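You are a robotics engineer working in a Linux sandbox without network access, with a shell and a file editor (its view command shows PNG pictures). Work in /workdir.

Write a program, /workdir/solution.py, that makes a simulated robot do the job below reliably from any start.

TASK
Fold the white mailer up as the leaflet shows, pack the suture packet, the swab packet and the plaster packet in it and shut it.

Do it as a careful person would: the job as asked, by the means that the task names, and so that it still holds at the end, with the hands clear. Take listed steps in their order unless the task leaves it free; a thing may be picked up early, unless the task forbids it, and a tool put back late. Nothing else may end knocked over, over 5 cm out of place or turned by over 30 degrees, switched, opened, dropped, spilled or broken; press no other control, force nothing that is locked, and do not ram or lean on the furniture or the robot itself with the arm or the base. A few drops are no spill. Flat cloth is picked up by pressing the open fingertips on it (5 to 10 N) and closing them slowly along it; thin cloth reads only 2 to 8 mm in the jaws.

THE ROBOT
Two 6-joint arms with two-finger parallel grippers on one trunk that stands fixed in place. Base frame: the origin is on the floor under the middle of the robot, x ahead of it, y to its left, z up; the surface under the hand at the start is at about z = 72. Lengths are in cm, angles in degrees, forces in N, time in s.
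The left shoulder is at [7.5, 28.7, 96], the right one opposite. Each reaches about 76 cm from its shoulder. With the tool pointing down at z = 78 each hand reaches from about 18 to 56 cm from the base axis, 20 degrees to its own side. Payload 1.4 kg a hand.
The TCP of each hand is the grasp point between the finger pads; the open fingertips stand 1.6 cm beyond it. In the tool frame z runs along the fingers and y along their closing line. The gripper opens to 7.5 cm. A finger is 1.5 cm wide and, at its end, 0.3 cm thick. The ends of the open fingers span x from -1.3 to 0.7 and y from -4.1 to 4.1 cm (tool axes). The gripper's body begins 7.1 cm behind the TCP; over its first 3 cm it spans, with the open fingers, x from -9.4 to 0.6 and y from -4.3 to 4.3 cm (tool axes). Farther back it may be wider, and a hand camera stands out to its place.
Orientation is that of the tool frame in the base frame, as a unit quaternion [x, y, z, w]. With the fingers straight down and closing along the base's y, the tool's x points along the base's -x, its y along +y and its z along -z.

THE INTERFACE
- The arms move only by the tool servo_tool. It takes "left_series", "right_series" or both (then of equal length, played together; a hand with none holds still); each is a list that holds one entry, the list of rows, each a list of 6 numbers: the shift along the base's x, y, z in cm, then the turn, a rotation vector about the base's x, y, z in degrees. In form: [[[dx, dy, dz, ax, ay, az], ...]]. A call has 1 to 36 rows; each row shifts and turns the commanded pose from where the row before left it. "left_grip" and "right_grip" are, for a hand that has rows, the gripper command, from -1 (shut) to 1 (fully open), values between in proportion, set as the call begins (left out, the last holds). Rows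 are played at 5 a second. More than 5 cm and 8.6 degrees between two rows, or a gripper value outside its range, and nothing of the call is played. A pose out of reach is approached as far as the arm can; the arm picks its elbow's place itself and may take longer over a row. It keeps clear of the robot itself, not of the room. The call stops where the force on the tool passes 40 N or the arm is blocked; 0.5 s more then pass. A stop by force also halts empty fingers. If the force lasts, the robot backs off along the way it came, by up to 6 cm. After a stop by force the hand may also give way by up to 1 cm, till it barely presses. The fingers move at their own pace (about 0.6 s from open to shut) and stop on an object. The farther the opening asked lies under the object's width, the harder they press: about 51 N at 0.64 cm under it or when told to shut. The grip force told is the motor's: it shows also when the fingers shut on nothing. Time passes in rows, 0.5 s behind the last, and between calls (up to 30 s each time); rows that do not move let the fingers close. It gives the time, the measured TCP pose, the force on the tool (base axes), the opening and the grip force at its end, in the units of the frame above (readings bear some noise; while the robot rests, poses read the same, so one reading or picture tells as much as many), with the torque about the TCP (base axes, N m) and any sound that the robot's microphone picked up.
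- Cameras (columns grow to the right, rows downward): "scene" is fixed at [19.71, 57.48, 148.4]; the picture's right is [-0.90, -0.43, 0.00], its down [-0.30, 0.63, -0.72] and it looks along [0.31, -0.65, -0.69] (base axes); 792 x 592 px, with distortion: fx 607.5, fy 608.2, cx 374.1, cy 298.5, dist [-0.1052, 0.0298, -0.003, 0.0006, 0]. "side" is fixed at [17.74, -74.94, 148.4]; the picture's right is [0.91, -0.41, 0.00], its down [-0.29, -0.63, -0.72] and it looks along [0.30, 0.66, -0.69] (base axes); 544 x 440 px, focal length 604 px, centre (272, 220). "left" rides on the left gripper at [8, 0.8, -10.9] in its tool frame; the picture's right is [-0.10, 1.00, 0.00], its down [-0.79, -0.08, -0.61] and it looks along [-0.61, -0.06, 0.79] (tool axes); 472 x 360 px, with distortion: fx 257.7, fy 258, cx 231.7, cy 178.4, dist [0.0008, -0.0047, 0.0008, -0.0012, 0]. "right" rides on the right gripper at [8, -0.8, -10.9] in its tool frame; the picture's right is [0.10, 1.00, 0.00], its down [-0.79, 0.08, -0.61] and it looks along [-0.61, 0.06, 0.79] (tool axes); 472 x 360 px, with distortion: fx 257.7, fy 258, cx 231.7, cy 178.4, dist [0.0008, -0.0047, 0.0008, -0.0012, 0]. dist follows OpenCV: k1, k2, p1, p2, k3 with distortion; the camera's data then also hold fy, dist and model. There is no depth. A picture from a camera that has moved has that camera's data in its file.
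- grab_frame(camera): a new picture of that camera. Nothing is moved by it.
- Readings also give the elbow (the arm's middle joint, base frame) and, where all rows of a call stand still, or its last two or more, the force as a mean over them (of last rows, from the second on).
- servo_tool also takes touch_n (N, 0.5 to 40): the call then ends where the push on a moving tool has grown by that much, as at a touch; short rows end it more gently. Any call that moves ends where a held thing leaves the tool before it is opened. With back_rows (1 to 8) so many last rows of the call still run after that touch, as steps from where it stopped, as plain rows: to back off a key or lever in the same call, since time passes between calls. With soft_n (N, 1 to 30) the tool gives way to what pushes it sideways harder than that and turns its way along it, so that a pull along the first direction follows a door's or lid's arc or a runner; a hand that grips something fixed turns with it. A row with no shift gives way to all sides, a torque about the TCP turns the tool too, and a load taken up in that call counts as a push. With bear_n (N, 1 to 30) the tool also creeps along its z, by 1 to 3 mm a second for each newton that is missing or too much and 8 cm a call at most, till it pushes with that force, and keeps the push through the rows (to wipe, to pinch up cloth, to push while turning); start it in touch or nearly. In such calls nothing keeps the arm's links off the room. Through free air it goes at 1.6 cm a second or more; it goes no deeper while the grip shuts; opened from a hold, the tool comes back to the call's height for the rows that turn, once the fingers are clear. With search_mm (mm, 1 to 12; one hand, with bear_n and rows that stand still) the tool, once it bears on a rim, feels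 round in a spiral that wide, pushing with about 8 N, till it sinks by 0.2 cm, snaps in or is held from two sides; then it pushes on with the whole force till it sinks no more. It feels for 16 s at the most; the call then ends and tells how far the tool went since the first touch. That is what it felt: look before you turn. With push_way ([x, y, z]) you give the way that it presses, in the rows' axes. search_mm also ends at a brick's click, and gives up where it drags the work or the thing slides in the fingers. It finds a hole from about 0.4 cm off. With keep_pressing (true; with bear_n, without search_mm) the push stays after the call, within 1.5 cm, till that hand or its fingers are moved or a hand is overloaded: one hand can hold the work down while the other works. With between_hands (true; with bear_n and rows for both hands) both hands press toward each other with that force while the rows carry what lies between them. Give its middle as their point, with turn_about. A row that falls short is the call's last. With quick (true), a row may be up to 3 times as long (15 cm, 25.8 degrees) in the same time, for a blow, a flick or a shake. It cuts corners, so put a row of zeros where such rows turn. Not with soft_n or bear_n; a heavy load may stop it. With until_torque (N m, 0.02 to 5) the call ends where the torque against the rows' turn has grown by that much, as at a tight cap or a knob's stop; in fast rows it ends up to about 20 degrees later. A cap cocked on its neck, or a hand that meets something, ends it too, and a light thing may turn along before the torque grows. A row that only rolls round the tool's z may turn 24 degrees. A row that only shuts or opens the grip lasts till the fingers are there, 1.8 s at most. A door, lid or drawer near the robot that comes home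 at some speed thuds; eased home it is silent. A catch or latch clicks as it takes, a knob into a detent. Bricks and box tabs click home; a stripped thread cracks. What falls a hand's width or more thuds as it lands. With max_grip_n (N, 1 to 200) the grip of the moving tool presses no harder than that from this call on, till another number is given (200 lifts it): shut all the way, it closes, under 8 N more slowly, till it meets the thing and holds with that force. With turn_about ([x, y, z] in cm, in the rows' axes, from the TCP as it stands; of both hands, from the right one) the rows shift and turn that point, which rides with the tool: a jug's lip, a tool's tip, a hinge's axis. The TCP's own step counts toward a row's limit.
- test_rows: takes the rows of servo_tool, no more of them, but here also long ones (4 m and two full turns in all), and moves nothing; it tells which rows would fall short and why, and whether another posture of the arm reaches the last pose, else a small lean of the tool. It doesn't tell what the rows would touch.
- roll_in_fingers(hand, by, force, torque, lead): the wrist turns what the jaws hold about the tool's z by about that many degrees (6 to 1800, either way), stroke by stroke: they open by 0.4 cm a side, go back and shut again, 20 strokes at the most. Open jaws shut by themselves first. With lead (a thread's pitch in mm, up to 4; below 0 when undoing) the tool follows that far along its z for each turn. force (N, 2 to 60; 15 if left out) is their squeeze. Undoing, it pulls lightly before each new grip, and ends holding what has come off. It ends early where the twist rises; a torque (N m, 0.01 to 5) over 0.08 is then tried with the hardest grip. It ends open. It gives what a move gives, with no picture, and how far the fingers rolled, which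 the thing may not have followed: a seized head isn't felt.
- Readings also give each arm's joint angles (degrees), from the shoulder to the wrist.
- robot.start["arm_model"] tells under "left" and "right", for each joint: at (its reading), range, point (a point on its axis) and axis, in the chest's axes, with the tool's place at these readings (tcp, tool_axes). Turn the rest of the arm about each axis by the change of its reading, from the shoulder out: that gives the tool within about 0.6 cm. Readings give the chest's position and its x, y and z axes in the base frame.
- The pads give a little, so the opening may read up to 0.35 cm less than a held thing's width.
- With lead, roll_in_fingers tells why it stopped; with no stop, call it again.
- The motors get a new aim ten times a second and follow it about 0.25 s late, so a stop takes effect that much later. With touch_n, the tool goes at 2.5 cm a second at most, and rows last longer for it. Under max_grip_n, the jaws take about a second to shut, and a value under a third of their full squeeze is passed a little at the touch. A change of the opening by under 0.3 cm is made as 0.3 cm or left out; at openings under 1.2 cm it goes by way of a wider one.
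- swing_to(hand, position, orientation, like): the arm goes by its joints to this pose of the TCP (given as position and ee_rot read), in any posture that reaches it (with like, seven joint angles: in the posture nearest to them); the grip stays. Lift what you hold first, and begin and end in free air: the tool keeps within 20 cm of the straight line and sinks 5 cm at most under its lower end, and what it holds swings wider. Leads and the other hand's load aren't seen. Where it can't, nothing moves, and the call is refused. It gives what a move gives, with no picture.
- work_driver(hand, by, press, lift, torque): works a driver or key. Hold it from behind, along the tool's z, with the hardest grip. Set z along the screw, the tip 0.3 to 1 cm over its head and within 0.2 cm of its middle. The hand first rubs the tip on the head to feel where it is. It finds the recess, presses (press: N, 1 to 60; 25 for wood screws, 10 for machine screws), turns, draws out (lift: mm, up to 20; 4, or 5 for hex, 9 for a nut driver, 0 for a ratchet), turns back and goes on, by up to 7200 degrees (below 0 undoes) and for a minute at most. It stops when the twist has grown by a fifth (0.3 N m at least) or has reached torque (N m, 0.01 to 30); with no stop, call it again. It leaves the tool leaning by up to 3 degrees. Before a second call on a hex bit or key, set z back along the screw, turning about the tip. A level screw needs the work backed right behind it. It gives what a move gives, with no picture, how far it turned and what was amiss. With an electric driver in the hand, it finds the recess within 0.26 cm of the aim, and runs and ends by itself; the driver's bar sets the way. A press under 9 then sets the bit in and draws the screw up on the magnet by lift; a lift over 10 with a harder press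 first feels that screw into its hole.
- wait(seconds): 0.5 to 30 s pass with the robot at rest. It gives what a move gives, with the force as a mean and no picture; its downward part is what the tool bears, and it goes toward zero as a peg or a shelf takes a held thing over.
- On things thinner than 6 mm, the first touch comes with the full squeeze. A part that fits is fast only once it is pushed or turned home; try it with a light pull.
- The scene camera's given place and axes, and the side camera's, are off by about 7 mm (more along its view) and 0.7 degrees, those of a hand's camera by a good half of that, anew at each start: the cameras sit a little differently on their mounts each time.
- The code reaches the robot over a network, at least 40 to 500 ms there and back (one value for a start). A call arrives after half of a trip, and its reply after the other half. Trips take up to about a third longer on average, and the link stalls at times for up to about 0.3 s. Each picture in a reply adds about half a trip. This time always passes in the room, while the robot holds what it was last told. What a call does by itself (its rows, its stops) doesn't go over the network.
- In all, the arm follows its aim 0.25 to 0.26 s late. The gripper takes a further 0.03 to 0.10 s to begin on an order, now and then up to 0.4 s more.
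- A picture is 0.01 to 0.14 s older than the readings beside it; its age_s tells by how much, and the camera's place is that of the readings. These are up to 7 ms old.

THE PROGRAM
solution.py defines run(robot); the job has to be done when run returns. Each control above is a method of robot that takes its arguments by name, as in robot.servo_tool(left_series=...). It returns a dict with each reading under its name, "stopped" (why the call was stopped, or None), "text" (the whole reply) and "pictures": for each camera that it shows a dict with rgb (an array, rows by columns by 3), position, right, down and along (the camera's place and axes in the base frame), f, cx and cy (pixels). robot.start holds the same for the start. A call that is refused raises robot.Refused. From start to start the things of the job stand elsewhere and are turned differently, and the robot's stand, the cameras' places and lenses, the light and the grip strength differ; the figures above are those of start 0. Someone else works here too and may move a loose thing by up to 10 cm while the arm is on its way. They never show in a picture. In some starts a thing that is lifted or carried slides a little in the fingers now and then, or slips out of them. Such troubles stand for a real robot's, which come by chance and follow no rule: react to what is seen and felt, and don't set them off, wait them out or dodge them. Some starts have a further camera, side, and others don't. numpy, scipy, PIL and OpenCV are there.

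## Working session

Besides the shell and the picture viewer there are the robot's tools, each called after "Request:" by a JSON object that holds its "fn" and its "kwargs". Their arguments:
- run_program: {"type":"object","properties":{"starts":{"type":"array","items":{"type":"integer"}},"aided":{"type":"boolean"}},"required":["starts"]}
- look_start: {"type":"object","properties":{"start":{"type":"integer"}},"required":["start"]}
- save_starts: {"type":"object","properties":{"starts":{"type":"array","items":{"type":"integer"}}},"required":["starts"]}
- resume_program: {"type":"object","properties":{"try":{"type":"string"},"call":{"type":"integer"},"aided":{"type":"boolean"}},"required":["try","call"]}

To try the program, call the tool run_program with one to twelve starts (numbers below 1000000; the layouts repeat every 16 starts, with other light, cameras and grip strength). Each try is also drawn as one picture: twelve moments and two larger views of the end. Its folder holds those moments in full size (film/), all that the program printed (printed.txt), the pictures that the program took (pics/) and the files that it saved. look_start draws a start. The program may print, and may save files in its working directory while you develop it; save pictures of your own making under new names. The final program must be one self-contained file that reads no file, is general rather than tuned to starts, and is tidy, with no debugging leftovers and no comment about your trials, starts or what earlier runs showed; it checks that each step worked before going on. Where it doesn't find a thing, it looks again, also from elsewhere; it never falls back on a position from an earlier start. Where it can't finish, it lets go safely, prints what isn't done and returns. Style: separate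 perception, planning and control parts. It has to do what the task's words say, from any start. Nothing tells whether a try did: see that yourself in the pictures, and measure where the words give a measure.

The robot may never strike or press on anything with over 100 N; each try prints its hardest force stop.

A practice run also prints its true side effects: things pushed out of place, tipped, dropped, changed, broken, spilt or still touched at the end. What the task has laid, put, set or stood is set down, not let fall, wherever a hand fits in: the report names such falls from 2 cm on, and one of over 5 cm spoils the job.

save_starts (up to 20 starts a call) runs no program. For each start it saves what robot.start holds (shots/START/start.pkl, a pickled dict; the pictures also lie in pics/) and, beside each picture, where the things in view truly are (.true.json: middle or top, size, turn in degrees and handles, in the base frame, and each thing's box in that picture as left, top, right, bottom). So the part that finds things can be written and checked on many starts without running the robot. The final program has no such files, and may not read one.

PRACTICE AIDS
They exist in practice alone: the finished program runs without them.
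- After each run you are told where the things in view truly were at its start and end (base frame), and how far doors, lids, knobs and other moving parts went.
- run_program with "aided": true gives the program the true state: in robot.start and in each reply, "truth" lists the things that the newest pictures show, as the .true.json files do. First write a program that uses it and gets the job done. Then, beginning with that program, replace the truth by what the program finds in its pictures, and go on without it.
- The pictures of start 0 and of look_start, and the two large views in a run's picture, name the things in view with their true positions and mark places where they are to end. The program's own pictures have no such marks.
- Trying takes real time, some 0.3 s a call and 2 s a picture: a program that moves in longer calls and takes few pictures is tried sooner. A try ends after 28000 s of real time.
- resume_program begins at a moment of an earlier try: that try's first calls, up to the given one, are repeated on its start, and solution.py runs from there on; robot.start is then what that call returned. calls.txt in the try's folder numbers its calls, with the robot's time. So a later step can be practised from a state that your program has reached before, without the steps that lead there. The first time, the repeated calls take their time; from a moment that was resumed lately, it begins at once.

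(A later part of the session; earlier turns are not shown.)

```bash
cd /workdir && cat src/60_job*
```

```text
# ======================================================================================
# The job
# ======================================================================================

class Job:
    def __init__(self, robot):
        self.crew = Crew(robot)
        self.mailer, self.pins = None, {}

    def place(self, side):
        return Place(self.mailer, side)

    def pinch_fold(self, side, crease, camera, way, length, now, tilt=48, pitch=(0, 0), most_inset=2.0, bite=19):
        """Straddles a flap, one finger on the card inside its crease and one behind its edge, and rolls it up."""
        crew, at, hand = self.crew, self.place(side), self.crew.hands[side]
        inward = way * about_z(camera)[:, 1]
        inset = np.clip(OPEN - 0.45 - length * cosd(now) - CARD * sind(now), 0, most_inset)
        root, flat = np.array([*crease, CARD]) + inset * inward, now < 5

        def pressing(share, opening, force=24, pace=STEADY, dip=0):
            turn = posture(camera, np.interp(share, (0, 1), pitch), way * (share * tilt - dip))
            return at(root, turn, pace, force * DOWN, fingertip(turn, way, opening))

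        first = pressing(0, OPEN, 0, SLOW, dip=4 if flat else -1)
        crew.swing(raised(first, 8), openings={side: OPEN})
        crew.approach(raised(first, 1.5))
        crew.follow(first, replace(first, push=24 * DOWN))
        root[:2] = at.local(hand.point(first.at))[:2]
        crew.follow(pressing(0, OPEN - 0.6, pace=0.1, dip=4 if flat else -1), openings={side: 0}, max_grip_n=bite if flat else 9, rest=3)
        if now < 20:
            crew.follow(pressing(0.5, hand.opening - 0.3), pressing(1, hand.opening - 0.8, 16))
        else:
            for share in (0.17, 0.33, 0.5, 0.67, 0.83, 1, 1, 1, 1, 1):
                narrower = max(hand.opening - 0.9, 0)
                crew.follow(pressing(share, max(hand.opening - 0.5, 0), 24 - 8 * share), openings={side: narrower}, max_grip_n=12)
        held = hand.squeeze > 3
        for share, force in ((0.9, 5), (0.7, 2), (0.4, 0)):
            wider = min(hand.opening + 2, OPEN)
            crew.follow(pressing(share, wider, force, 2), openings={side: wider}, max_grip_n=200)
            root += 0.3 * inward
        crew.follow(raised(pressing(0.2, OPEN, 0), 1.5), raised(pressing(0.1, OPEN, 0, 2), 9), openings={side: OPEN})
        return held

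    def stand_by(self, *sides):
        self.crew.swing(*(standby(self.place(side)) for side in sides), openings=dict.fromkeys(sides, OPEN))

    def pin(self, side, point, turn, force=20, opening=0):
        """Holds the mailer down with the fingertips."""
        crew, at = self.crew, self.place(side)
        goal = at(point, turn, SLOW, at=lowest(turn))
        crew.swing(raised(goal, 12), openings={side: opening})
        crew.approach(replace(raised(goal, 1.5), pace=STEADY))
        crew.follow(goal, replace(goal, push=force * DOWN))
        self.pins[side] = point, turn, goal.at, force

    def unpin(self, side):
        _, turn, corner, _ = self.pins.pop(side)
        at = self.place(side)
        goal = at(at.local(self.crew.hands[side].point(corner)), turn, SLOW, at=corner)
        self.crew.follow(goal, raised(goal, 1.5), replace(raised(goal, 12), pace=FAST))
        self.stand_by(side)

    def push_along(self, there, back):
        side = there[0].side
        self.crew.swing(there[0], openings={side: 0})
        self.crew.follow(*there, rest=4)
        self.crew.follow(*back)
        self.stand_by(side)

    def drag(self, side, goal):
        """Slides the mailer to a goal (x, y, yaw) with the hand that pins it."""
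        point, turn, corner, force = self.pins[side]
        start = np.array([self.mailer.x, self.mailer.y, self.mailer.yaw])
        way, poses = [], start + np.outer(steps(0, 1, 0.1), goal - start)
        for before, after in zip(poses, poses[1:]):
            first, at = (Place(Mailer(*pose), side) for pose in (before, after))
            step = point - at.local(first(point, turn).point)
            way.append(at(point, turn, 0.8, 8 * DOWN + 3 * step / (np.linalg.norm(step) + 0.05), corner))
        self.crew.follow(*way, at(point, turn, push=3 * DOWN, at=corner))
        self.mailer = replace(self.mailer, x=goal[0], y=goal[1], yaw=goal[2])

    def calibrate(self, side):
        crew, views = self.crew, []
        at = Place(Mailer(np.clip(self.mailer.x, 37, 44), np.clip(self.mailer.y, -9, 9), 0), side)
        for point, turn in (((0, 14, 10), posture(180, 10)), ((0, 12, 10), posture(180, 10, 35)),
                            ((-6, 8, 10), posture(90, 25, -30)), ((-4, 8, 10), posture(150, 25, -25)),
                            ((10, 13, 11), posture(180, 10, -50)), ((6, 10, 10), posture(90, 30, 35)),
                            ((0, 16, 10), posture(90, 35))):
            crew.swing(at(point, turn), openings={side: OPEN})
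            views.append(crew.look(side))
        crew.swing(parked(side))
        return calibrate_arm(crew.hands[side].arm, views, self.mailer)

    def hold_upright(self, side, force=10):
        """Presses the edges of the open fingers on both ears and draws them together, which squares both walls."""
        crew, at, hand = self.crew, self.place(side), self.crew.hands[side]
        aims = np.full(2, 90.0)
        first, opening = on_ears(at, aims, 0)
        crew.swing(at((-4, 19, 16), posture(180, 10, -30)), at((-2, 14, 11), EDGES_DOWN), openings={side: opening})
        crew.approach(replace(raised(first, 1.2), pace=STEADY))
        crew.follow(first, replace(first, push=0.7 * force * DOWN))
        higher = np.clip(hand.point(EDGE)[2] - first.point[2], -0.5, 0.5)
        for share in (0.33, 0.67, 1, 1, 1, 1):
            goal, opening = on_ears(at, aims, share)
            crew.follow(replace(raised(goal, higher), push=force * DOWN), openings={side: opening}, max_grip_n=15)
            if share == 1:
                self.survey(side)
                short = 88 - np.array([self.mailer.folds["front wall"], self.mailer.folds["back wall"]])
                if np.abs(short).max() < 2.5:
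                    return True
                aims += np.clip(short, -6, 6)
        return False

    def let_go_of_ears(self, side):
        at, hand = self.place(side), self.crew.hands[side]
        goal = at(at.local(hand.point(EDGE)), EDGES_DOWN, SLOW, at=EDGE)
        self.crew.follow(goal, replace(raised(goal, 3), pace=STEADY), at((-2, 14, 11), EDGES_DOWN, 2))
        self.crew.swing(at((-4, 19, 16), posture(180, 10, -30)))
        self.stand_by(side)

    def lift_side_wall(self, side, pitch=28, u=-1.5):
        """Takes the inner wall by its faces and lifts it, which raises the outer wall."""
        crew, at = self.crew, self.place(side)
        outer, top, inner = (part(side, name) for name in ("outer wall", "wall top", "inner wall"))
        now, bent = self.mailer.folds[outer], self.mailer.folds[top] + self.mailer.folds[inner]

        def at_wall(rise, bend, lever, gap=0.0, opening=0.0, pace=STEADY):
            turn = posture(180, pitch, max(rise + bend, 35) - 90)
            point = at.behind(inner, (u, 16.3 + lever), gap, {outer: rise, top: 0, inner: bend})
            return at(np.maximum(point, [-np.inf, -np.inf, 0.9]), turn, pace, at=fingertip(turn, -1, opening))

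        bend = max(bent, 35 - now)
        first = at_wall(now, bent, 8.5, 1.5, 3.2)
        crew.swing(raised(first, 6), openings={side: 3.2})
        crew.approach(raised(first, 1.5))
        crew.follow(first, at_wall(now, bent, 5.2, 1.2, 3.2), at_wall(now, bend, 4.5, 0, 3.2), at_wall(now, bend, 2.5, 0, 3.2))
        crew.follow(at_wall(now + 12, bend, 2.5, opening=0.3), openings={side: 0}, max_grip_n=12, rest=3)
        held = crew.hands[side].opening > 0.1
        most = np.clip(105 - bent, 50, 72)
        crew.follow(*(at_wall(rise, np.interp(rise, (15, most), (bend, max(bent, 20))), 2.5, opening=0.3)
                      for rise in steps(min(now + 20, most), most, 10)))
        crew.follow(at_wall(40, max(bent, 15), 3.5, 0.5, 4), openings={side: 4}, max_grip_n=200)
        crew.follow(at_wall(40, max(bent, 15), 9, 1.5, 4, 2))
        return held

    def side_wall(self, side, pitch=28, u=-1.5):
        crew, at, hand = self.crew, self.place(side), self.crew.hands[side]
        outer, top, inner = (part(side, name) for name in ("outer wall", "wall top", "inner wall"))
        now, bent = self.mailer.folds[outer], self.mailer.folds[top] + self.mailer.folds[inner]

        def pushing(rise, bend, lever, gap, lean, opening=0):
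            turn = posture(180, pitch, -lean)
            point = at.behind(inner, (u, 16.3 + lever), gap, {outer: rise, top: bend / 3, inner: 2 * bend / 3})
            return at(np.maximum(point, [-np.inf, -np.inf, 0.9]), turn, at=fingertip(turn, 1, opening))

        def astride(v, z, force=0):
            return at((u, v, z), posture(180, pitch), 0.7, force * DOWN)

        crew.swing(pushing(now, bent, 9, 3.5, 45), openings={side: 0})
        crew.follow(replace(pushing(now, bent, 1, 2, 45), pace=2), pushing(max(now + 8, 65), bent, 1, 0.3, 42))
        crew.follow(pushing(68, bent, 1, 0.3, 36, 3.5), openings={side: 3.5})
        crew.follow(pushing(75, bent, 1, 0.3, 30, 7), openings={side: 7})
        crew.follow(pushing(90, bent, 1, 0.1, 28, 7), pushing(90, bent + 15, 3, 0.1, 25, 7),
                    pushing(90, max(bent + 15, 60), 4.3, 0.1, 22, 7),
                    pushing(90, max(bent + 15, 78), 4.5, 0.1, 18, 7), pushing(90, max(bent + 15, 95), 4.5, 0, 12, 7))
        crew.follow(pushing(88, 118, 4.5, 0, 6, 5.8), openings={side: 5.8})
        crew.follow(astride(7.5, 3.2), openings={side: 5}, max_grip_n=12)
        crew.follow(astride(7.8, 2), openings={side: 4.2})
        crew.follow(astride(8.3, 1.3), openings={side: 3.2})
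        crew.follow(astride(8.7, 1.3), openings={side: 2}, max_grip_n=30)
        for _ in range(4):
            crew.follow(astride(9, 1.4), openings={side: 0}, max_grip_n=45, rest=4)
            if hand.opening < 1.15:
                break
            crew.follow(astride(9, 1.4, 10), astride(9, 1.7))
        closed = hand.opening < 1.15
        crew.grip(side, 0, 10, rest=2)
        crew.follow(astride(9, 1.2, 24), rest=2)
        crew.follow(astride(9, 1.4))
        for opening, v in ((3.5, 8.7), (5.5, 8.5), (OPEN, 8.5)):
            crew.follow(astride(v, 2.8), openings={side: opening}, max_grip_n=200)
        crew.follow(astride(8.5, 7), astride(9, 11), replace(astride(14, 14), pace=FAST))
        self.stand_by(side)
        return closed

    def slide(self, side, goal):
        """Takes the standing front wall between the fingers and slides the mailer to a goal (x, y, yaw)."""
        crew, at = self.crew, self.place(side)
        point = at.behind("front wall", (-9.6, 3), -CARD / 2, {})
        turn = posture(90, 15, 90 - self.mailer.folds["front wall"])
        crew.swing(at(point + [0, 3, 9], turn), openings={side: 5})
        crew.approach(at(point + [0, 0, 4], turn, 2), at(point, turn))
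        crew.grip(side, 0, 25)
        start = np.array([self.mailer.x, self.mailer.y, self.mailer.yaw])
        crew.follow(*(Place(Mailer(*start + share * (goal - start)), side)(point, turn) for share in steps(0, 1, 0.2)))
        self.mailer = replace(self.mailer, x=goal[0], y=goal[1], yaw=goal[2])
        crew.grip(side, 5, rest=2)
        crew.follow(self.place(side)(point + [0, 0, 4], turn), self.place(side)(point + [0, 3, 9], turn, FAST))

    def take_packet(self, side, packet, yaw, pitch):
        """Takes a packet across its width, with the hand's camera toward the end that `yaw` turns v to."""
        crew = self.crew
        goal = Place(Mailer(packet.x, packet.y, yaw), side)((0, 0.5, 1.2), posture(90, pitch), at=PADS)
        crew.swing(raised(goal, 9), openings={side: OPEN})
        crew.approach(raised(goal, 3))
        crew.follow(goal)
        crew.grip(side, 0, 10)
        crew.follow(raised(goal, 3), replace(raised(goal, 9), pace=2))
        return abs(crew.hands[side].opening - packet.width) < 0.8

    def put_in(self, side, packet, level):
        crew, at = self.crew, self.place(side)
        turn = posture(90, 13, 14)
        goal = at((1.2, 0.5, 2.2 + level * 1.6), turn, at=PADS)
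        above = at((-1, 0.5, 11), turn, at=PADS)
        crew.swing(at((-3, 20, 12), turn, at=PADS))
        crew.approach(replace(above, pace=2))
        crew.follow(goal)
        crew.grip(side, packet.width + 0.8, 10, rest=2)
        crew.follow(above, at((-3, 16, 14), turn, FAST, at=PADS))

    def on_tuck_flap(self, side, fold, gap=0.0, force=0, pace=STEADY):
        """Waypoint of fingers that hold the tuck flap from above, if it were folded so."""
        at, folds = self.place(side), self.mailer.folds
        point = at.behind("tuck flap", (23.3 + gap, 2), -CARD / 2, {"tuck flap": fold})
        return at(point, posture(90, 15, folds["back wall"] + folds["lid"] + fold - 90), pace, force * DOWN)

    def hold_lid(self, side):
        crew, now = self.crew, self.mailer.folds["tuck flap"]
        above = self.on_tuck_flap(side, now, 6.5)
        crew.swing(self.place(side)((0, 16, 26), posture(90, 15)), above, openings={side: 5})
        crew.approach(above)
        crew.follow(self.on_tuck_flap(side, now))
        crew.grip(side, 0, 40)
        crew.follow(self.on_tuck_flap(side, now, force=8))
        return crew.hands[side].opening > 0.1

    def let_go_of_lid(self, side, fold):
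        crew = self.crew
        crew.follow(self.on_tuck_flap(side, fold))
        crew.grip(side, 4, rest=2)
        crew.follow(self.on_tuck_flap(side, fold, 7, pace=2))
        crew.swing(self.place(side)((0, 16, 26), posture(90, 15)))
        self.stand_by(side)

    def bend_tuck_flap(self, side):
        now = self.mailer.folds["tuck flap"]
        self.crew.follow(*(self.on_tuck_flap(side, fold, force=np.interp(fold, (30, 60), (8, 3))) for fold in steps(now, 92, 10)),
                         *(self.on_tuck_flap(side, fold, force=2) for fold in (80, 70, 60)))
        self.let_go_of_lid(side, 52)

    def shut_lid(self, side):
        crew, at = self.crew, self.place(side)
        back = self.mailer.folds["back wall"] - 90

        def astride(lid, tuck, lever=3.2, force=0, lean=None):
            folds = {"lid": lid - back, "tuck flap": tuck}
            upper, lower = at.behind("lid", (22.2 - lever, 1), 0, folds), at.behind("tuck flap", (22.2 + lever, 1), 0, folds)
            turn = posture(90, 10, lid + tuck / 2 - 90 if lean is None else lean)
            return at((upper + lower) / 2, turn, 0.7, force * DOWN), np.linalg.norm(upper - lower)

        now = back + self.mailer.folds["lid"]
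        turn, bent = posture(90, 10, now), self.mailer.folds["tuck flap"]
        over = [at(at.behind("tuck flap", (25.8, 1), 0, {"tuck flap": fold}), turn, 0.6,
                   3 * np.array([-cosd(now + fold), 0, -sind(now + fold)]), fingertip(turn, 1, 4.8))
                for fold in steps(bent, 140, 12)]
        first = replace(over[0], push=np.zeros(3))
        crew.swing(at((0, 16, 26), posture(90, 15)), raised(first, 5), openings={side: 4.8})
        crew.approach(raised(first, 2))
        crew.follow(first, *over[1:])
        crew.follow(astride(now, 155, 3.4, 4, now)[0], openings={side: 2.6}, max_grip_n=12)
        crew.follow(astride(now, 178, 3.4, 2)[0], openings={side: 0}, max_grip_n=40, rest=3)
        ridge = at.behind("lid", (22.2, 1), 0, {})
        lever = np.linalg.norm((at.local(crew.hands[side].point()) - ridge)[::2])
        way = [astride(lid, 178, lever, np.interp(lid, (25, 45), (3, 1)))[0] for lid in steps(now, max(now + 5, 44), 8)]
        crew.follow(*way)
        if np.linalg.norm(crew.hands[side].point() - way[-1].point) > 1.6:
            raise Trouble("the lid does not come down")
        for lid, tuck in ((48, 158), (54, 140), (62, 128), (70, 119)):
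            goal, opening = astride(lid, tuck, 3.0)
            crew.follow(replace(goal, push=at.axes @ [-2 * cosd(lid), 0, -2 * sind(lid)]), openings={side: opening})

        def pressing(lid, lean, gap=0.0, force=3):
            turn = posture(90, 10, lean)
            point = at.behind("lid", (19.2, 1), gap, {"lid": lid - back})
            return at(point, turn, 0.6, force * DOWN, fingertip(turn, -1, 4.4))

        crew.follow(pressing(76, 22), pressing(83, 10), pressing(90, -3), openings={side: 4.4})
        crew.follow(pressing(90, -3, force=15), rest=3)
        crew.follow(pressing(90, -3), pressing(90, -3, 2, 0), replace(pressing(90, 0, 10, 0), pace=2))
        self.stand_by(side)
```

```bash
cd /workdir && cat src/30_see* && cat dev/hooks.py dev/e6.py dev/e5.py dev/e1.py dev/ck.py dev/st.sh
```

```text
# ======================================================================================
# Perception: cameras, and the mailer's edges in their pictures
# ======================================================================================

class View:
    """A picture and its camera. A hand's view also keeps the arm's readings."""

    def __init__(self, picture):
        self.rgb = np.asarray(picture["rgb"])
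        self.lens = np.array([[picture["f"], 0, picture["cx"]],
                              [0, picture.get("fy", picture["f"]), picture["cy"]], [0, 0, 1]])
        self.distortion = np.array(picture.get("dist", np.zeros(5)), float)
        self.position = self.read_position = np.array(picture["position"], float)
        self.axes = self.read_axes = unit([picture["right"], picture["down"], picture["along"]])
        self.read_pose = self.joints = self.moving = None
        self.grey = cv2.GaussianBlur(self.rgb.astype(np.float32).mean(2), (0, 0), 0.6)
        self.blocked = cv2.dilate(np.uint8(cv2.GaussianBlur(self.grey, (0, 0), 2.5) < 70), np.ones((7, 7)))

    def project(self, points):
        local = (points - self.position) @ self.axes.T
        x, y = np.moveaxis(local[..., :2] / np.maximum(local[..., 2:], 0.5), -1, 0)
        k1, k2, p1, p2, _ = self.distortion
        r2 = np.minimum(x * x + y * y, 2)
        scale = 1 + k1 * r2 + k2 * r2 * r2
        bent = np.stack([x * scale + 2 * p1 * x * y + p2 * (r2 + 2 * x * x),
                         y * scale + 2 * p2 * x * y + p1 * (r2 + 2 * y * y)], -1)
        return bent * np.diag(self.lens)[:2] + self.lens[:2, 2]

    def rays(self, pixels):
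        flat = cv2.undistortPoints(np.array(pixels, float).reshape(-1, 1, 2), self.lens, self.distortion)[:, 0]
        return np.c_[flat, np.ones(len(flat))] @ self.axes

    def onto_level(self, pixels, z):
        rays = self.rays(pixels)
        return self.position + rays * (z - self.position[2]) / rays[:, 2:]

    def shows(self, pixels, margin=3):
        return ((pixels >= margin) & (pixels < np.array(self.grey.shape[::-1]) - 1 - margin)).all(-1)

    def move(self, change):
        self.position, self.axes = self.position + change[:3], self.axes @ rotation(change[3:]).T


def sampled(image, pixels, order=1):
    return map_coordinates(image, [pixels[..., 1], pixels[..., 0]], order=order, mode="nearest")


def edge_samples():
    """Points along all outlines of the flat blank: their panel, place and outward direction."""
    names, points, outward = [], [], []
    for name, panel in PANELS.items():
        for a, b in zip(panel.outline, np.roll(panel.outline, -1, 0)):
            length = np.linalg.norm(b - a)
            for share in (steps(0.3, length - 0.3, 0.45) / length if length > 0.9 else []):
                u, v = a + share * (b - a)
                on_notch, on_tab = u < -11.6 and abs(v) < 1.3, abs(v) > 22.4 and 1.7 < abs(u) < 4
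                if not on_notch and not on_tab:
                    names.append(name)
                    points.append((u, v, CARD / 2))
                    outward.append(((b - a)[1] / length, (a - b)[0] / length, 0))
    return np.array([list(PANELS).index(name) for name in names]), np.array(points), np.array(outward)


EDGE_PANEL, EDGE_POINT, EDGE_OUTWARD = edge_samples()


def carried_by(crease, name):
    return name == crease or name != "floor" and carried_by(crease, PANELS[name].parent)


CARRIED = np.array([[carried_by(crease, name) for crease in CREASES] for name in PANELS])


def first_hits(frames, eye, targets):
    """For rays from the eye through the targets: the first panel met (-1: none), and at what share of the way."""
    nearest, met = np.full(len(targets), np.inf), np.full(len(targets), -1)
    for index, (name, (turn, shift)) in enumerate(frames.items()):
        start, rays = (eye - shift) @ turn, (targets - eye) @ turn
        share = ((CARD if start[2] > CARD / 2 else 0) - start[2]) / np.where(rays[:, 2] == 0, 1e-9, rays[:, 2])
        spots, outline = start[:2] + share[:, None] * rays[:, :2], PANELS[name].outline
        inward = unit(np.roll(outline, -1, 0) - outline) @ [[0, 1], [-1, 0]]
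        hit = (share > 0) & (share < nearest) & (spots @ inward.T > (outline * inward).sum(1) - 0.02).all(1)
        nearest[hit], met[hit] = share[hit], index
    return met, nearest


class Outline:
    """The edges of the mailer that a view should show."""

    def __init__(self, view, mailer):
        frames = mailer.panel_frames()
        turns, shifts = (np.array(items) for items in zip(*frames.values()))
        turn, normal = turns[EDGE_PANEL], turns[EDGE_PANEL, :, 2]
        points = np.einsum("nij,nj->ni", turn, EDGE_POINT) + shifts[EDGE_PANEL]
        outward = np.einsum("nij,nj->ni", turn, EDGE_OUTWARD)
        facing = (unit(view.position - points) * normal).sum(1)
        points = points + np.sign(facing)[:, None] * normal * CARD / 2
        pixels = view.project(points)
        own, _ = first_hits(frames, view.position, points - 0.1 * outward)
        clear = (own == EDGE_PANEL) & (np.abs(facing) > 0.15) & view.shows(pixels)
        clear &= (points - view.position) @ view.axes[2] > 2
        self.on_table = np.ones(len(points), bool)
        for beyond in (0.25, 0.6):
            behind, _ = first_hits(frames, view.position, points + beyond * outward)
            clear &= (behind < 0) | (np.abs((turns[behind, :, 2] * normal).sum(1)) < cosd(30))
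            self.on_table &= behind < 0
        along = view.project(points + 0.05 * np.cross(normal, outward)) - pixels
        across = along[clear] @ [[0, 1], [-1, 0]]
        across *= ((view.project(points + 0.05 * outward) - pixels)[clear] * across).sum(1, keepdims=True)
        self.view, self.panel, self.on_table = view, EDGE_PANEL[clear], self.on_table[clear]
        self.points, self.pixels, self.across = points[clear], pixels[clear], unit(across + 1e-12)

    def contrast(self, offsets):
        """How much each point's surroundings look like its edge, at these offsets across it."""
        spots = self.pixels[:, None] + offsets[None, :, None] * self.across[:, None]
        inner, outer = (sampled(self.view.grey, spots + way * self.across[:, None]) for way in (-0.75, 0.75))
        drop = np.where(self.on_table[:, None], inner - outer, np.abs(inner - outer))
        return drop * (sampled(self.view.blocked, spots, 0) == 0) * (np.maximum(inner, outer) > 100)

    def match(self, span):
        """The offset of the likeliest edge within the span (px) from each point, and whether there is one."""
        offsets = np.arange(-span, span + 0.01, 0.25)
        contrast = self.contrast(offsets)
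        best = (contrast * np.exp(-0.5 * (offsets / span) ** 2)).argmax(1)
        return offsets[best], contrast[np.arange(len(best)), best] > np.where(self.on_table, 12, 7)

    def gradients(self, mailer):
        """How the points move across their edges (px) with the mailer's place, its folds and the camera."""
        by_point = np.stack([((self.view.project(self.points + 0.01 * axis) - self.pixels) * self.across).sum(1)
                             for axis in np.eye(3)], 1) / 0.01

        def by_turn(pivot):
            return np.radians(np.cross(self.points - pivot, by_point))

        frames, by_folds = mailer.panel_frames(), []
        for name in CREASES:
            (turn, shift), panel = frames[name], PANELS[name]
            by_folds.append(by_turn(turn @ [*panel.crease, CARD / 2] + shift) @ turn @ [*panel.axis, 0])
        return (np.c_[by_point[:, :2], by_turn(mailer.origin)[:, 2], np.transpose(by_folds) * CARRIED[self.panel]],
                -np.c_[by_point, by_turn(self.view.position)])


@dataclass
class Fit:
    mailer: Mailer
    support: np.ndarray     # for each panel, how many points of its edges were found
    expected: np.ndarray    # ... and how many should have been in sight
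    covariance: np.ndarray  # of the place, the folds and each view's camera

    @property
    def share(self):
        return self.support.sum() / max(self.expected.sum(), 1)


def fit_edges(views, mailer, spans, place=(0, 0), folds=0, camera=(0, 0)):
    """Moves the mailer and the views' cameras, within these spreads, till the edges match the pictures."""
    spread = np.r_[place[0], place[0], place[1], np.broadcast_to(folds, len(CREASES)),
                   np.tile(np.repeat(camera, 3), len(views))] + 1e-4
    own, change = 3 + len(CREASES), np.zeros(len(spread))
    for span in spans:
        rows, misses, support, expected = [], [], np.zeros(len(PANELS)), np.zeros(len(PANELS))
        for index, view in enumerate(views):
            outline = Outline(view, mailer)
            offsets, found = outline.match(span)
            row = np.zeros((len(offsets), len(spread)))
            row[:, :own], row[:, own + 6 * index:own + 6 * index + 6] = outline.gradients(mailer)
            rows.append(row[found])
            misses.append(offsets[found])
            np.add.at(support, outline.panel, found & (np.abs(offsets) < 1.3))
            np.add.at(expected, outline.panel, sampled(view.blocked, outline.pixels, 0) == 0)
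        rows, misses, step = np.vstack(rows), np.concatenate(misses), np.zeros(len(spread))
        for scale in np.array([1, 0.5, 0.3, 0.2, 0.2]) * span:
            weights = 1 / (1 + ((misses - rows @ step) / scale) ** 2) / max(1, scale) ** 2
            covariance = np.linalg.inv(rows.T * weights @ rows + np.diag(spread ** -2))
            step = covariance @ (rows.T @ (weights * misses) - change / spread ** 2)
        change += step
        mailer = Mailer(mailer.x + step[0], mailer.y + step[1], mailer.yaw + step[2],
                        {name: mailer.folds[name] + more for name, more in zip(CREASES, step[3:])})
        for view, move in zip(views, step[own:].reshape(-1, 6)):
            view.move(move)
    return Fit(mailer, support, expected, covariance)


def aim_roughly(view, mailer, reach=8):
    """Turns a view's camera, by up to `reach` about each axis, to where the mailer's outline fits best."""
    outline = Outline(view, mailer)
    pixels, across = outline.pixels[outline.on_table], outline.across[outline.on_table]
    smooth = cv2.GaussianBlur(view.grey, (0, 0), 3)
    slope = np.dstack(np.gradient(smooth)[::-1]) * (cv2.dilate(view.blocked, np.ones((9, 9))) == 0)[..., None]
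    slope /= np.linalg.norm(slope, axis=2, keepdims=True) + 1.5
    rays = (outline.points[outline.on_table] - view.position) @ view.axes.T
    turns = np.array(np.meshgrid(steps(-reach, reach, 0.8), steps(-reach, reach, 0.8), steps(-reach, reach, 2)))
    turns = turns.reshape(3, -1).T
    turned = np.einsum("ni,kij->knj", rays, Rotation.from_rotvec(turns, degrees=True).as_matrix())
    spots = np.rint(turned[..., :2] / turned[..., 2:] * view.lens[0, 0] + view.lens[:2, 2]).astype(int)
    inside = view.shows(spots)
    spots[~inside] = 0
    score = (-(slope[spots[..., 1], spots[..., 0]] * across).sum(2) * inside).sum(1)
    view.move(np.r_[0, 0, 0, turns[score.argmax()] @ view.axes])


def calibrate_arm(arm, views, blank):
    """Fits an arm's errors to its camera's views of the flat blank; tells how many views agree."""
    for rough in (True, False):
        sightings = []
        for view in views:
            view.position, view.axes = arm.true_camera(view)
            if rough:
                aim_roughly(view, blank)
            fit = fit_edges([view], blank, (16, 12, 8, 5, 3, 3) if rough else (8, 5, 3, 3), camera=(1.5, 4))
            if fit.share > 0.6 and fit.support.sum() > 50:
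                sightings.append((view, view.position, view.axes, fit.covariance[-6:, -6:]))
        misfits = arm.calibrate(sightings)
    return np.count_nonzero(misfits < 3)



# ---------------------------------------------------------------- development hooks
import sys,os,inspect,copy; sys.path.insert(0,'/workdir/dev')
import ck
np.set_printoptions(precision=1,suppress=True,linewidth=200)
def short(n): return n.replace('white mailer ','').replace('right ','R').replace('left ','L').replace(' wall','').replace('wall ','').replace('front ear','fe').replace('back ear','be').replace('lid wing','wing').replace(' flap','').replace('outer','out').replace('inner','in')
_rtj=Hand.command_for
def _spy_rtj(self,q,at=TIP,push=np.zeros(3)): self.at=at; return _rtj(self,q,at,push)
Hand.command_for=_spy_rtj
_look=Crew.look
def _spy_look(self,camera):
    v=_look(self,camera); s=self.robot
    if isinstance(s,Spy):
        w=copy.copy(v); w.rgb=cv2.imencode('.png',np.ascontiguousarray(v.rgb))[1]; w.grey=w.blocked=None
        ck.dump((s.n,camera,w,s.true_mailer() if s.truth else None,s.job.mailer,{k:t for k,t in s.truth.items() if 'packet' in k}),s.views,globals())
    return v
Crew.look=_spy_look
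class Spy:
    def __init__(s,robot):
        s.robot=robot; s.Refused=robot.Refused; s.start=robot.start; s.n=0; s.log=open('log.txt','w'); s.views=open('views.pkl','wb'); s.truth={}; s.shown={}; s.job=None
        s.resumed=robot.start.get('t',1)>0; s.note(s.start)
        if s.resumed:
            run,n=open('/workdir/dev/resume.txt').read().split(); s.n=int(n)
            s.old,s.truth,s.start,s.extra=ck.load(open(f'/workdir/runs/{run}/ck_{n}.pkl','rb'),globals(),s)
    def mark(s,label='',extra=None):
        ck.dump((s.job,s.truth,dict(s.start,pictures={}),extra),open(f'ck_{s.n}.pkl','wb'),globals(),s); s.say(s.n,'MARK',label)
    def note(s,r):
        for t in r.get('truth') or []: s.truth[t['name']]=t
    def true_mailer(s):
        m=s.truth['white mailer']; f=dict(s.job.mailer.folds) if s.job.mailer else dict.fromkeys(CREASES,0.)
        f.update({n:s.truth['white mailer '+n]['now'] for n in CREASES if 'white mailer '+n in s.truth})
        return Mailer(*m['centre'][:2],wrapped(m['yaw']+90),f)
    def say(s,*a): print(*a,file=s.log,flush=True)
    def __getattr__(s,name):
        def call(**a):
            s.n+=1; r=getattr(s.robot,name)(**a); s.note(r); who=[f.function for f in inspect.stack(0)[1:7] if f.function not in('play','take','<listcomp>','run','_spy_look')][:2]; txt=''
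            if 'white mailer' in s.truth:
                m=s.true_mailer(); ch={n:v for n,v in m.folds.items() if abs(v-s.shown.get(n,0))>2}; s.shown.update(ch); tilt=s.truth['white mailer']['tilt']
                txt=f"box {m.x:.1f} {m.y:.1f} {m.yaw:.0f}{' T%d'%tilt if tilt>1 else ''} | "+' '.join(f'{short(n)}={v:.0f}' for n,v in ch.items())
            else: m=s.job.mailer
            for side,h in s.job.crew.hands.items():
                if h.name+'_series' in a and m:
                    h.read(r); P=Place(m,side)
                    at=getattr(h,'at',TIP); at=at if abs(at[1])<.01 else np.array([at[0],np.sign(at[1])*h.opening/2,at[2]])
                    txt+=f" | {h.name[0]} {P.local(h.point(at))} F{np.round(P.axes.T@-h.force).astype(int)} op{h.opening:.1f}"+(f" g{h.squeeze:.0f}" if h.squeeze>1 and h.opening>.05 else '')
            s.say(f"{s.n} t{r.get('t',0):.0f} {'<'.join(who)}",txt,*[f'{k}:{v}' for k,v in r.items() if not k.startswith(('left_','right_','chest','left joints','right joints','stopped in')) and k not in('text','t','truth','pictures','taken') and v]); return r
        return call
def dev_job(robot):
    spy=Spy(robot); job=spy.job=Job(spy)
    if spy.resumed:
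        crew=job.crew; job.__dict__.update(spy.old.__dict__); crew.__dict__.update(job.crew.__dict__); job.crew=crew
    return spy,job
def run(robot):
    spy,job=dev_job(robot); crew=job.crew; P=job.place
    def locate(*sides):
        if sides: job.stand_by(*sides)
        for side in sides: crew.look(side)
        job.mailer=spy.true_mailer(); spy.mark(); return job.mailer.folds
    def push(side,way,*a): job.push_along(*way(P(side),*a)); locate(side)
    try:
        for side in(1,-1):
            job.hold_lid(-side); push(side,wing_way)
            if side>0: job.let_go_of_lid(-side,0); locate(1,-1)
        job.bend_tuck_flap(1); locate(1,-1); job.shut_lid(1); locate(1,-1); crew.wait(5); crew.look('scene')
    except Trouble as e: print('TROUBLE',e)
def run(robot):
    spy,job=dev_job(robot); crew=job.crew; P=job.place
    def locate(*sides):
        if sides: job.stand_by(*sides)
        for side in sides: crew.look(side)
        crew.look('scene')
        job.mailer=spy.true_mailer(); spy.mark(); return job.mailer.folds
    def push(side,way,*a): job.push_along(*way(P(side),*a)); locate(side)
    SP=(0,18,.3),posture(90,38),22,7.5; FP=(-1,3.6,.3),posture(90,30,8),15
    try:
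        def survey(_,side): crew.look(side); crew.look(-side); job.mailer=spy.true_mailer()
        Job.survey=survey
        job.unpin(1); locate(1,-1)
        for k in range(3):
            if job.hold_upright(1): break
            job.let_go_of_ears(1); locate(1)
        spy.say(spy.n,'lift',job.lift_side_wall(-1)); locate(-1)
        ok=job.side_wall(-1); crew.look(-1); crew.look(1); job.let_go_of_ears(1); locate(1,-1)
        if job.mailer.folds['right outer wall']<80: return
        job.pin(-1,*FP); locate(); spy.say(spy.n,'lift',job.lift_side_wall(1)); locate(1); job.side_wall(1); job.unpin(-1); locate(1,-1)
        if job.mailer.folds['left outer wall']<80: return
        for level,(n,L,W) in enumerate((('plaster',8.5,4.2),('suture',9.5,4.8),('swab',7,5.4))):
            t=spy.truth[n+' packet']; side=1 if t['centre'][1]>0 else -1
            for k in range(2):
                t=spy.truth[n+' packet']; p=Packet(n,L,W,*t['centre'][:2],t['yaw']); w=wrapped(p.yaw-90-side*90,180)+side*90
                if k==0: crew.swing(Place(Mailer(p.x,p.y,w),side)((0,0,11),posture(90,13))); crew.look(side)
            spy.say(spy.n,'take',job.take_packet(side,p,w,13)); job.put_in(side,p,level); locate(side); spy.say(spy.n,spy.truth[n+' packet'])
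        for side in(1,-1):
            locate(1,-1); job.hold_lid(-side); push(side,wing_way)
            if side>0: job.let_go_of_lid(-side,0)
        job.bend_tuck_flap(1); locate(1,-1); job.shut_lid(1); locate(1,-1)
    except Trouble as e: print('TROUBLE',e)
def run(robot):
    spy,job=dev_job(robot); crew=job.crew; P=job.place
    def locate(*sides):
        if sides: job.stand_by(*sides)
        for side in sides: crew.look(side)
        job.mailer=spy.true_mailer(); return job.mailer.folds
    def push(side,way,*a): job.push_along(*way(P(side),*a)); locate(side)
    SP=(0,18,.3),posture(90,38),22,7.5; FP=(-1,3.6,.3),posture(90,30,8),15
    try:
        locate(); crew.swing(parked(1),parked(-1))
        for side in(1,-1): spy.say('cal',job.calibrate(side),crew.hands[side].arm.errors)
        job.pin(1,(0,0,.3),posture(180),10,7.5); job.drag(1,np.array([36,0,0.])); job.unpin(1); F=locate(1,-1)
        for side in(1,-1):
            for k in range(3):
                now=F[part(side,'inner wall')]+F[part(side,'wall top')]
                if now>15: break
                job.pinch_fold(side,(0,16.3),180,1,6.2,now,48,(5,10),most_inset=.6,bite=12); F=locate(side)
        for k in range(5):
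            now=F['front wall']
            if now>42: break
            job.pinch_fold(1,(-5.4,5.5),90,-1,6.3,now,48,(0,20)); F=locate(1)
        job.pin(-1,*SP); F=locate(); push(1,front_wall_way); F=locate()
        for k in range(4):
            now=F['back wall']
            if now>8: break
            job.pinch_fold(1,(5.4,10.8),90,1,6.0,now,42); F=locate(1)
        push(1,back_wall_way); job.unpin(-1); locate(1,-1)
        job.slide(1,np.array([41,0,0.])); locate(1,-1)
        for side in(1,-1):
            job.pin(-side,*SP); locate(); push(side,front_ear_way); push(side,back_ear_way)
            if side<0: push(side,nudge_way,'front wall'); push(side,nudge_way,'back wall')
            job.unpin(-side); locate(1,-1)
        for side in(1,-1):
            job.pin(-side,*FP); locate(); job.side_wall(side); job.unpin(-side); locate(1,-1)
    except Trouble as e: print('TROUBLE',e)
"""checkpoints: pickles whose classes are looked up by name in a given namespace"""
import pickle,types
def dump(obj,f,ns,spy=None):
    class P(pickle.Pickler):
        def persistent_id(s,o):
            if spy is not None and o is spy: return 'spy'
            if isinstance(o,(type,types.FunctionType)) and ns.get(o.__name__) is o and o.__module__==ns.get('__name__'): return o.__name__
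    P(f,4).dump(obj); f.flush()
def load(f,ns,spy=None):
    class U(pickle.Unpickler):
        def persistent_load(s,n): return spy if n=='spy' else ns[n]
    return U(f).load()
def load_all(path,ns):
    out=[]
    with open(path,'rb') as f:
        while True:
            try: out.append(load(f,ns))
            except EOFError: return out
#!/bin/bash
# st.sh first [last]: only the calls in which the mailer changed, without hand details
/workdir/dev/lg.sh $1 $2 | awk -F'|' '{split($1,a," "); b=a[5]" "a[6]" "a[7]; d=(a[5]-x)^2+(a[6]-y)^2+(a[7]-w)^2/9; f=($2 ~ /=/)?$2:""; s=""; if(match($0,/(heard|stopped|TROUBLE).*/)) s=substr($0,RSTART,90); if(f!=""||d>.8||s!=""){ sub(/<.*/,"",a[3]); printf "%s %s%s%s%s; ",a[1],(a[3]!=p?a[3]" ":""),(d>.8?"["b"]":""),f,s; p=a[3]; if(d>.8){x=a[5];y=a[6];w=a[7]}}} END{print ""}' | sed 's/ \+/ /g; s/ ;/;/g'
```

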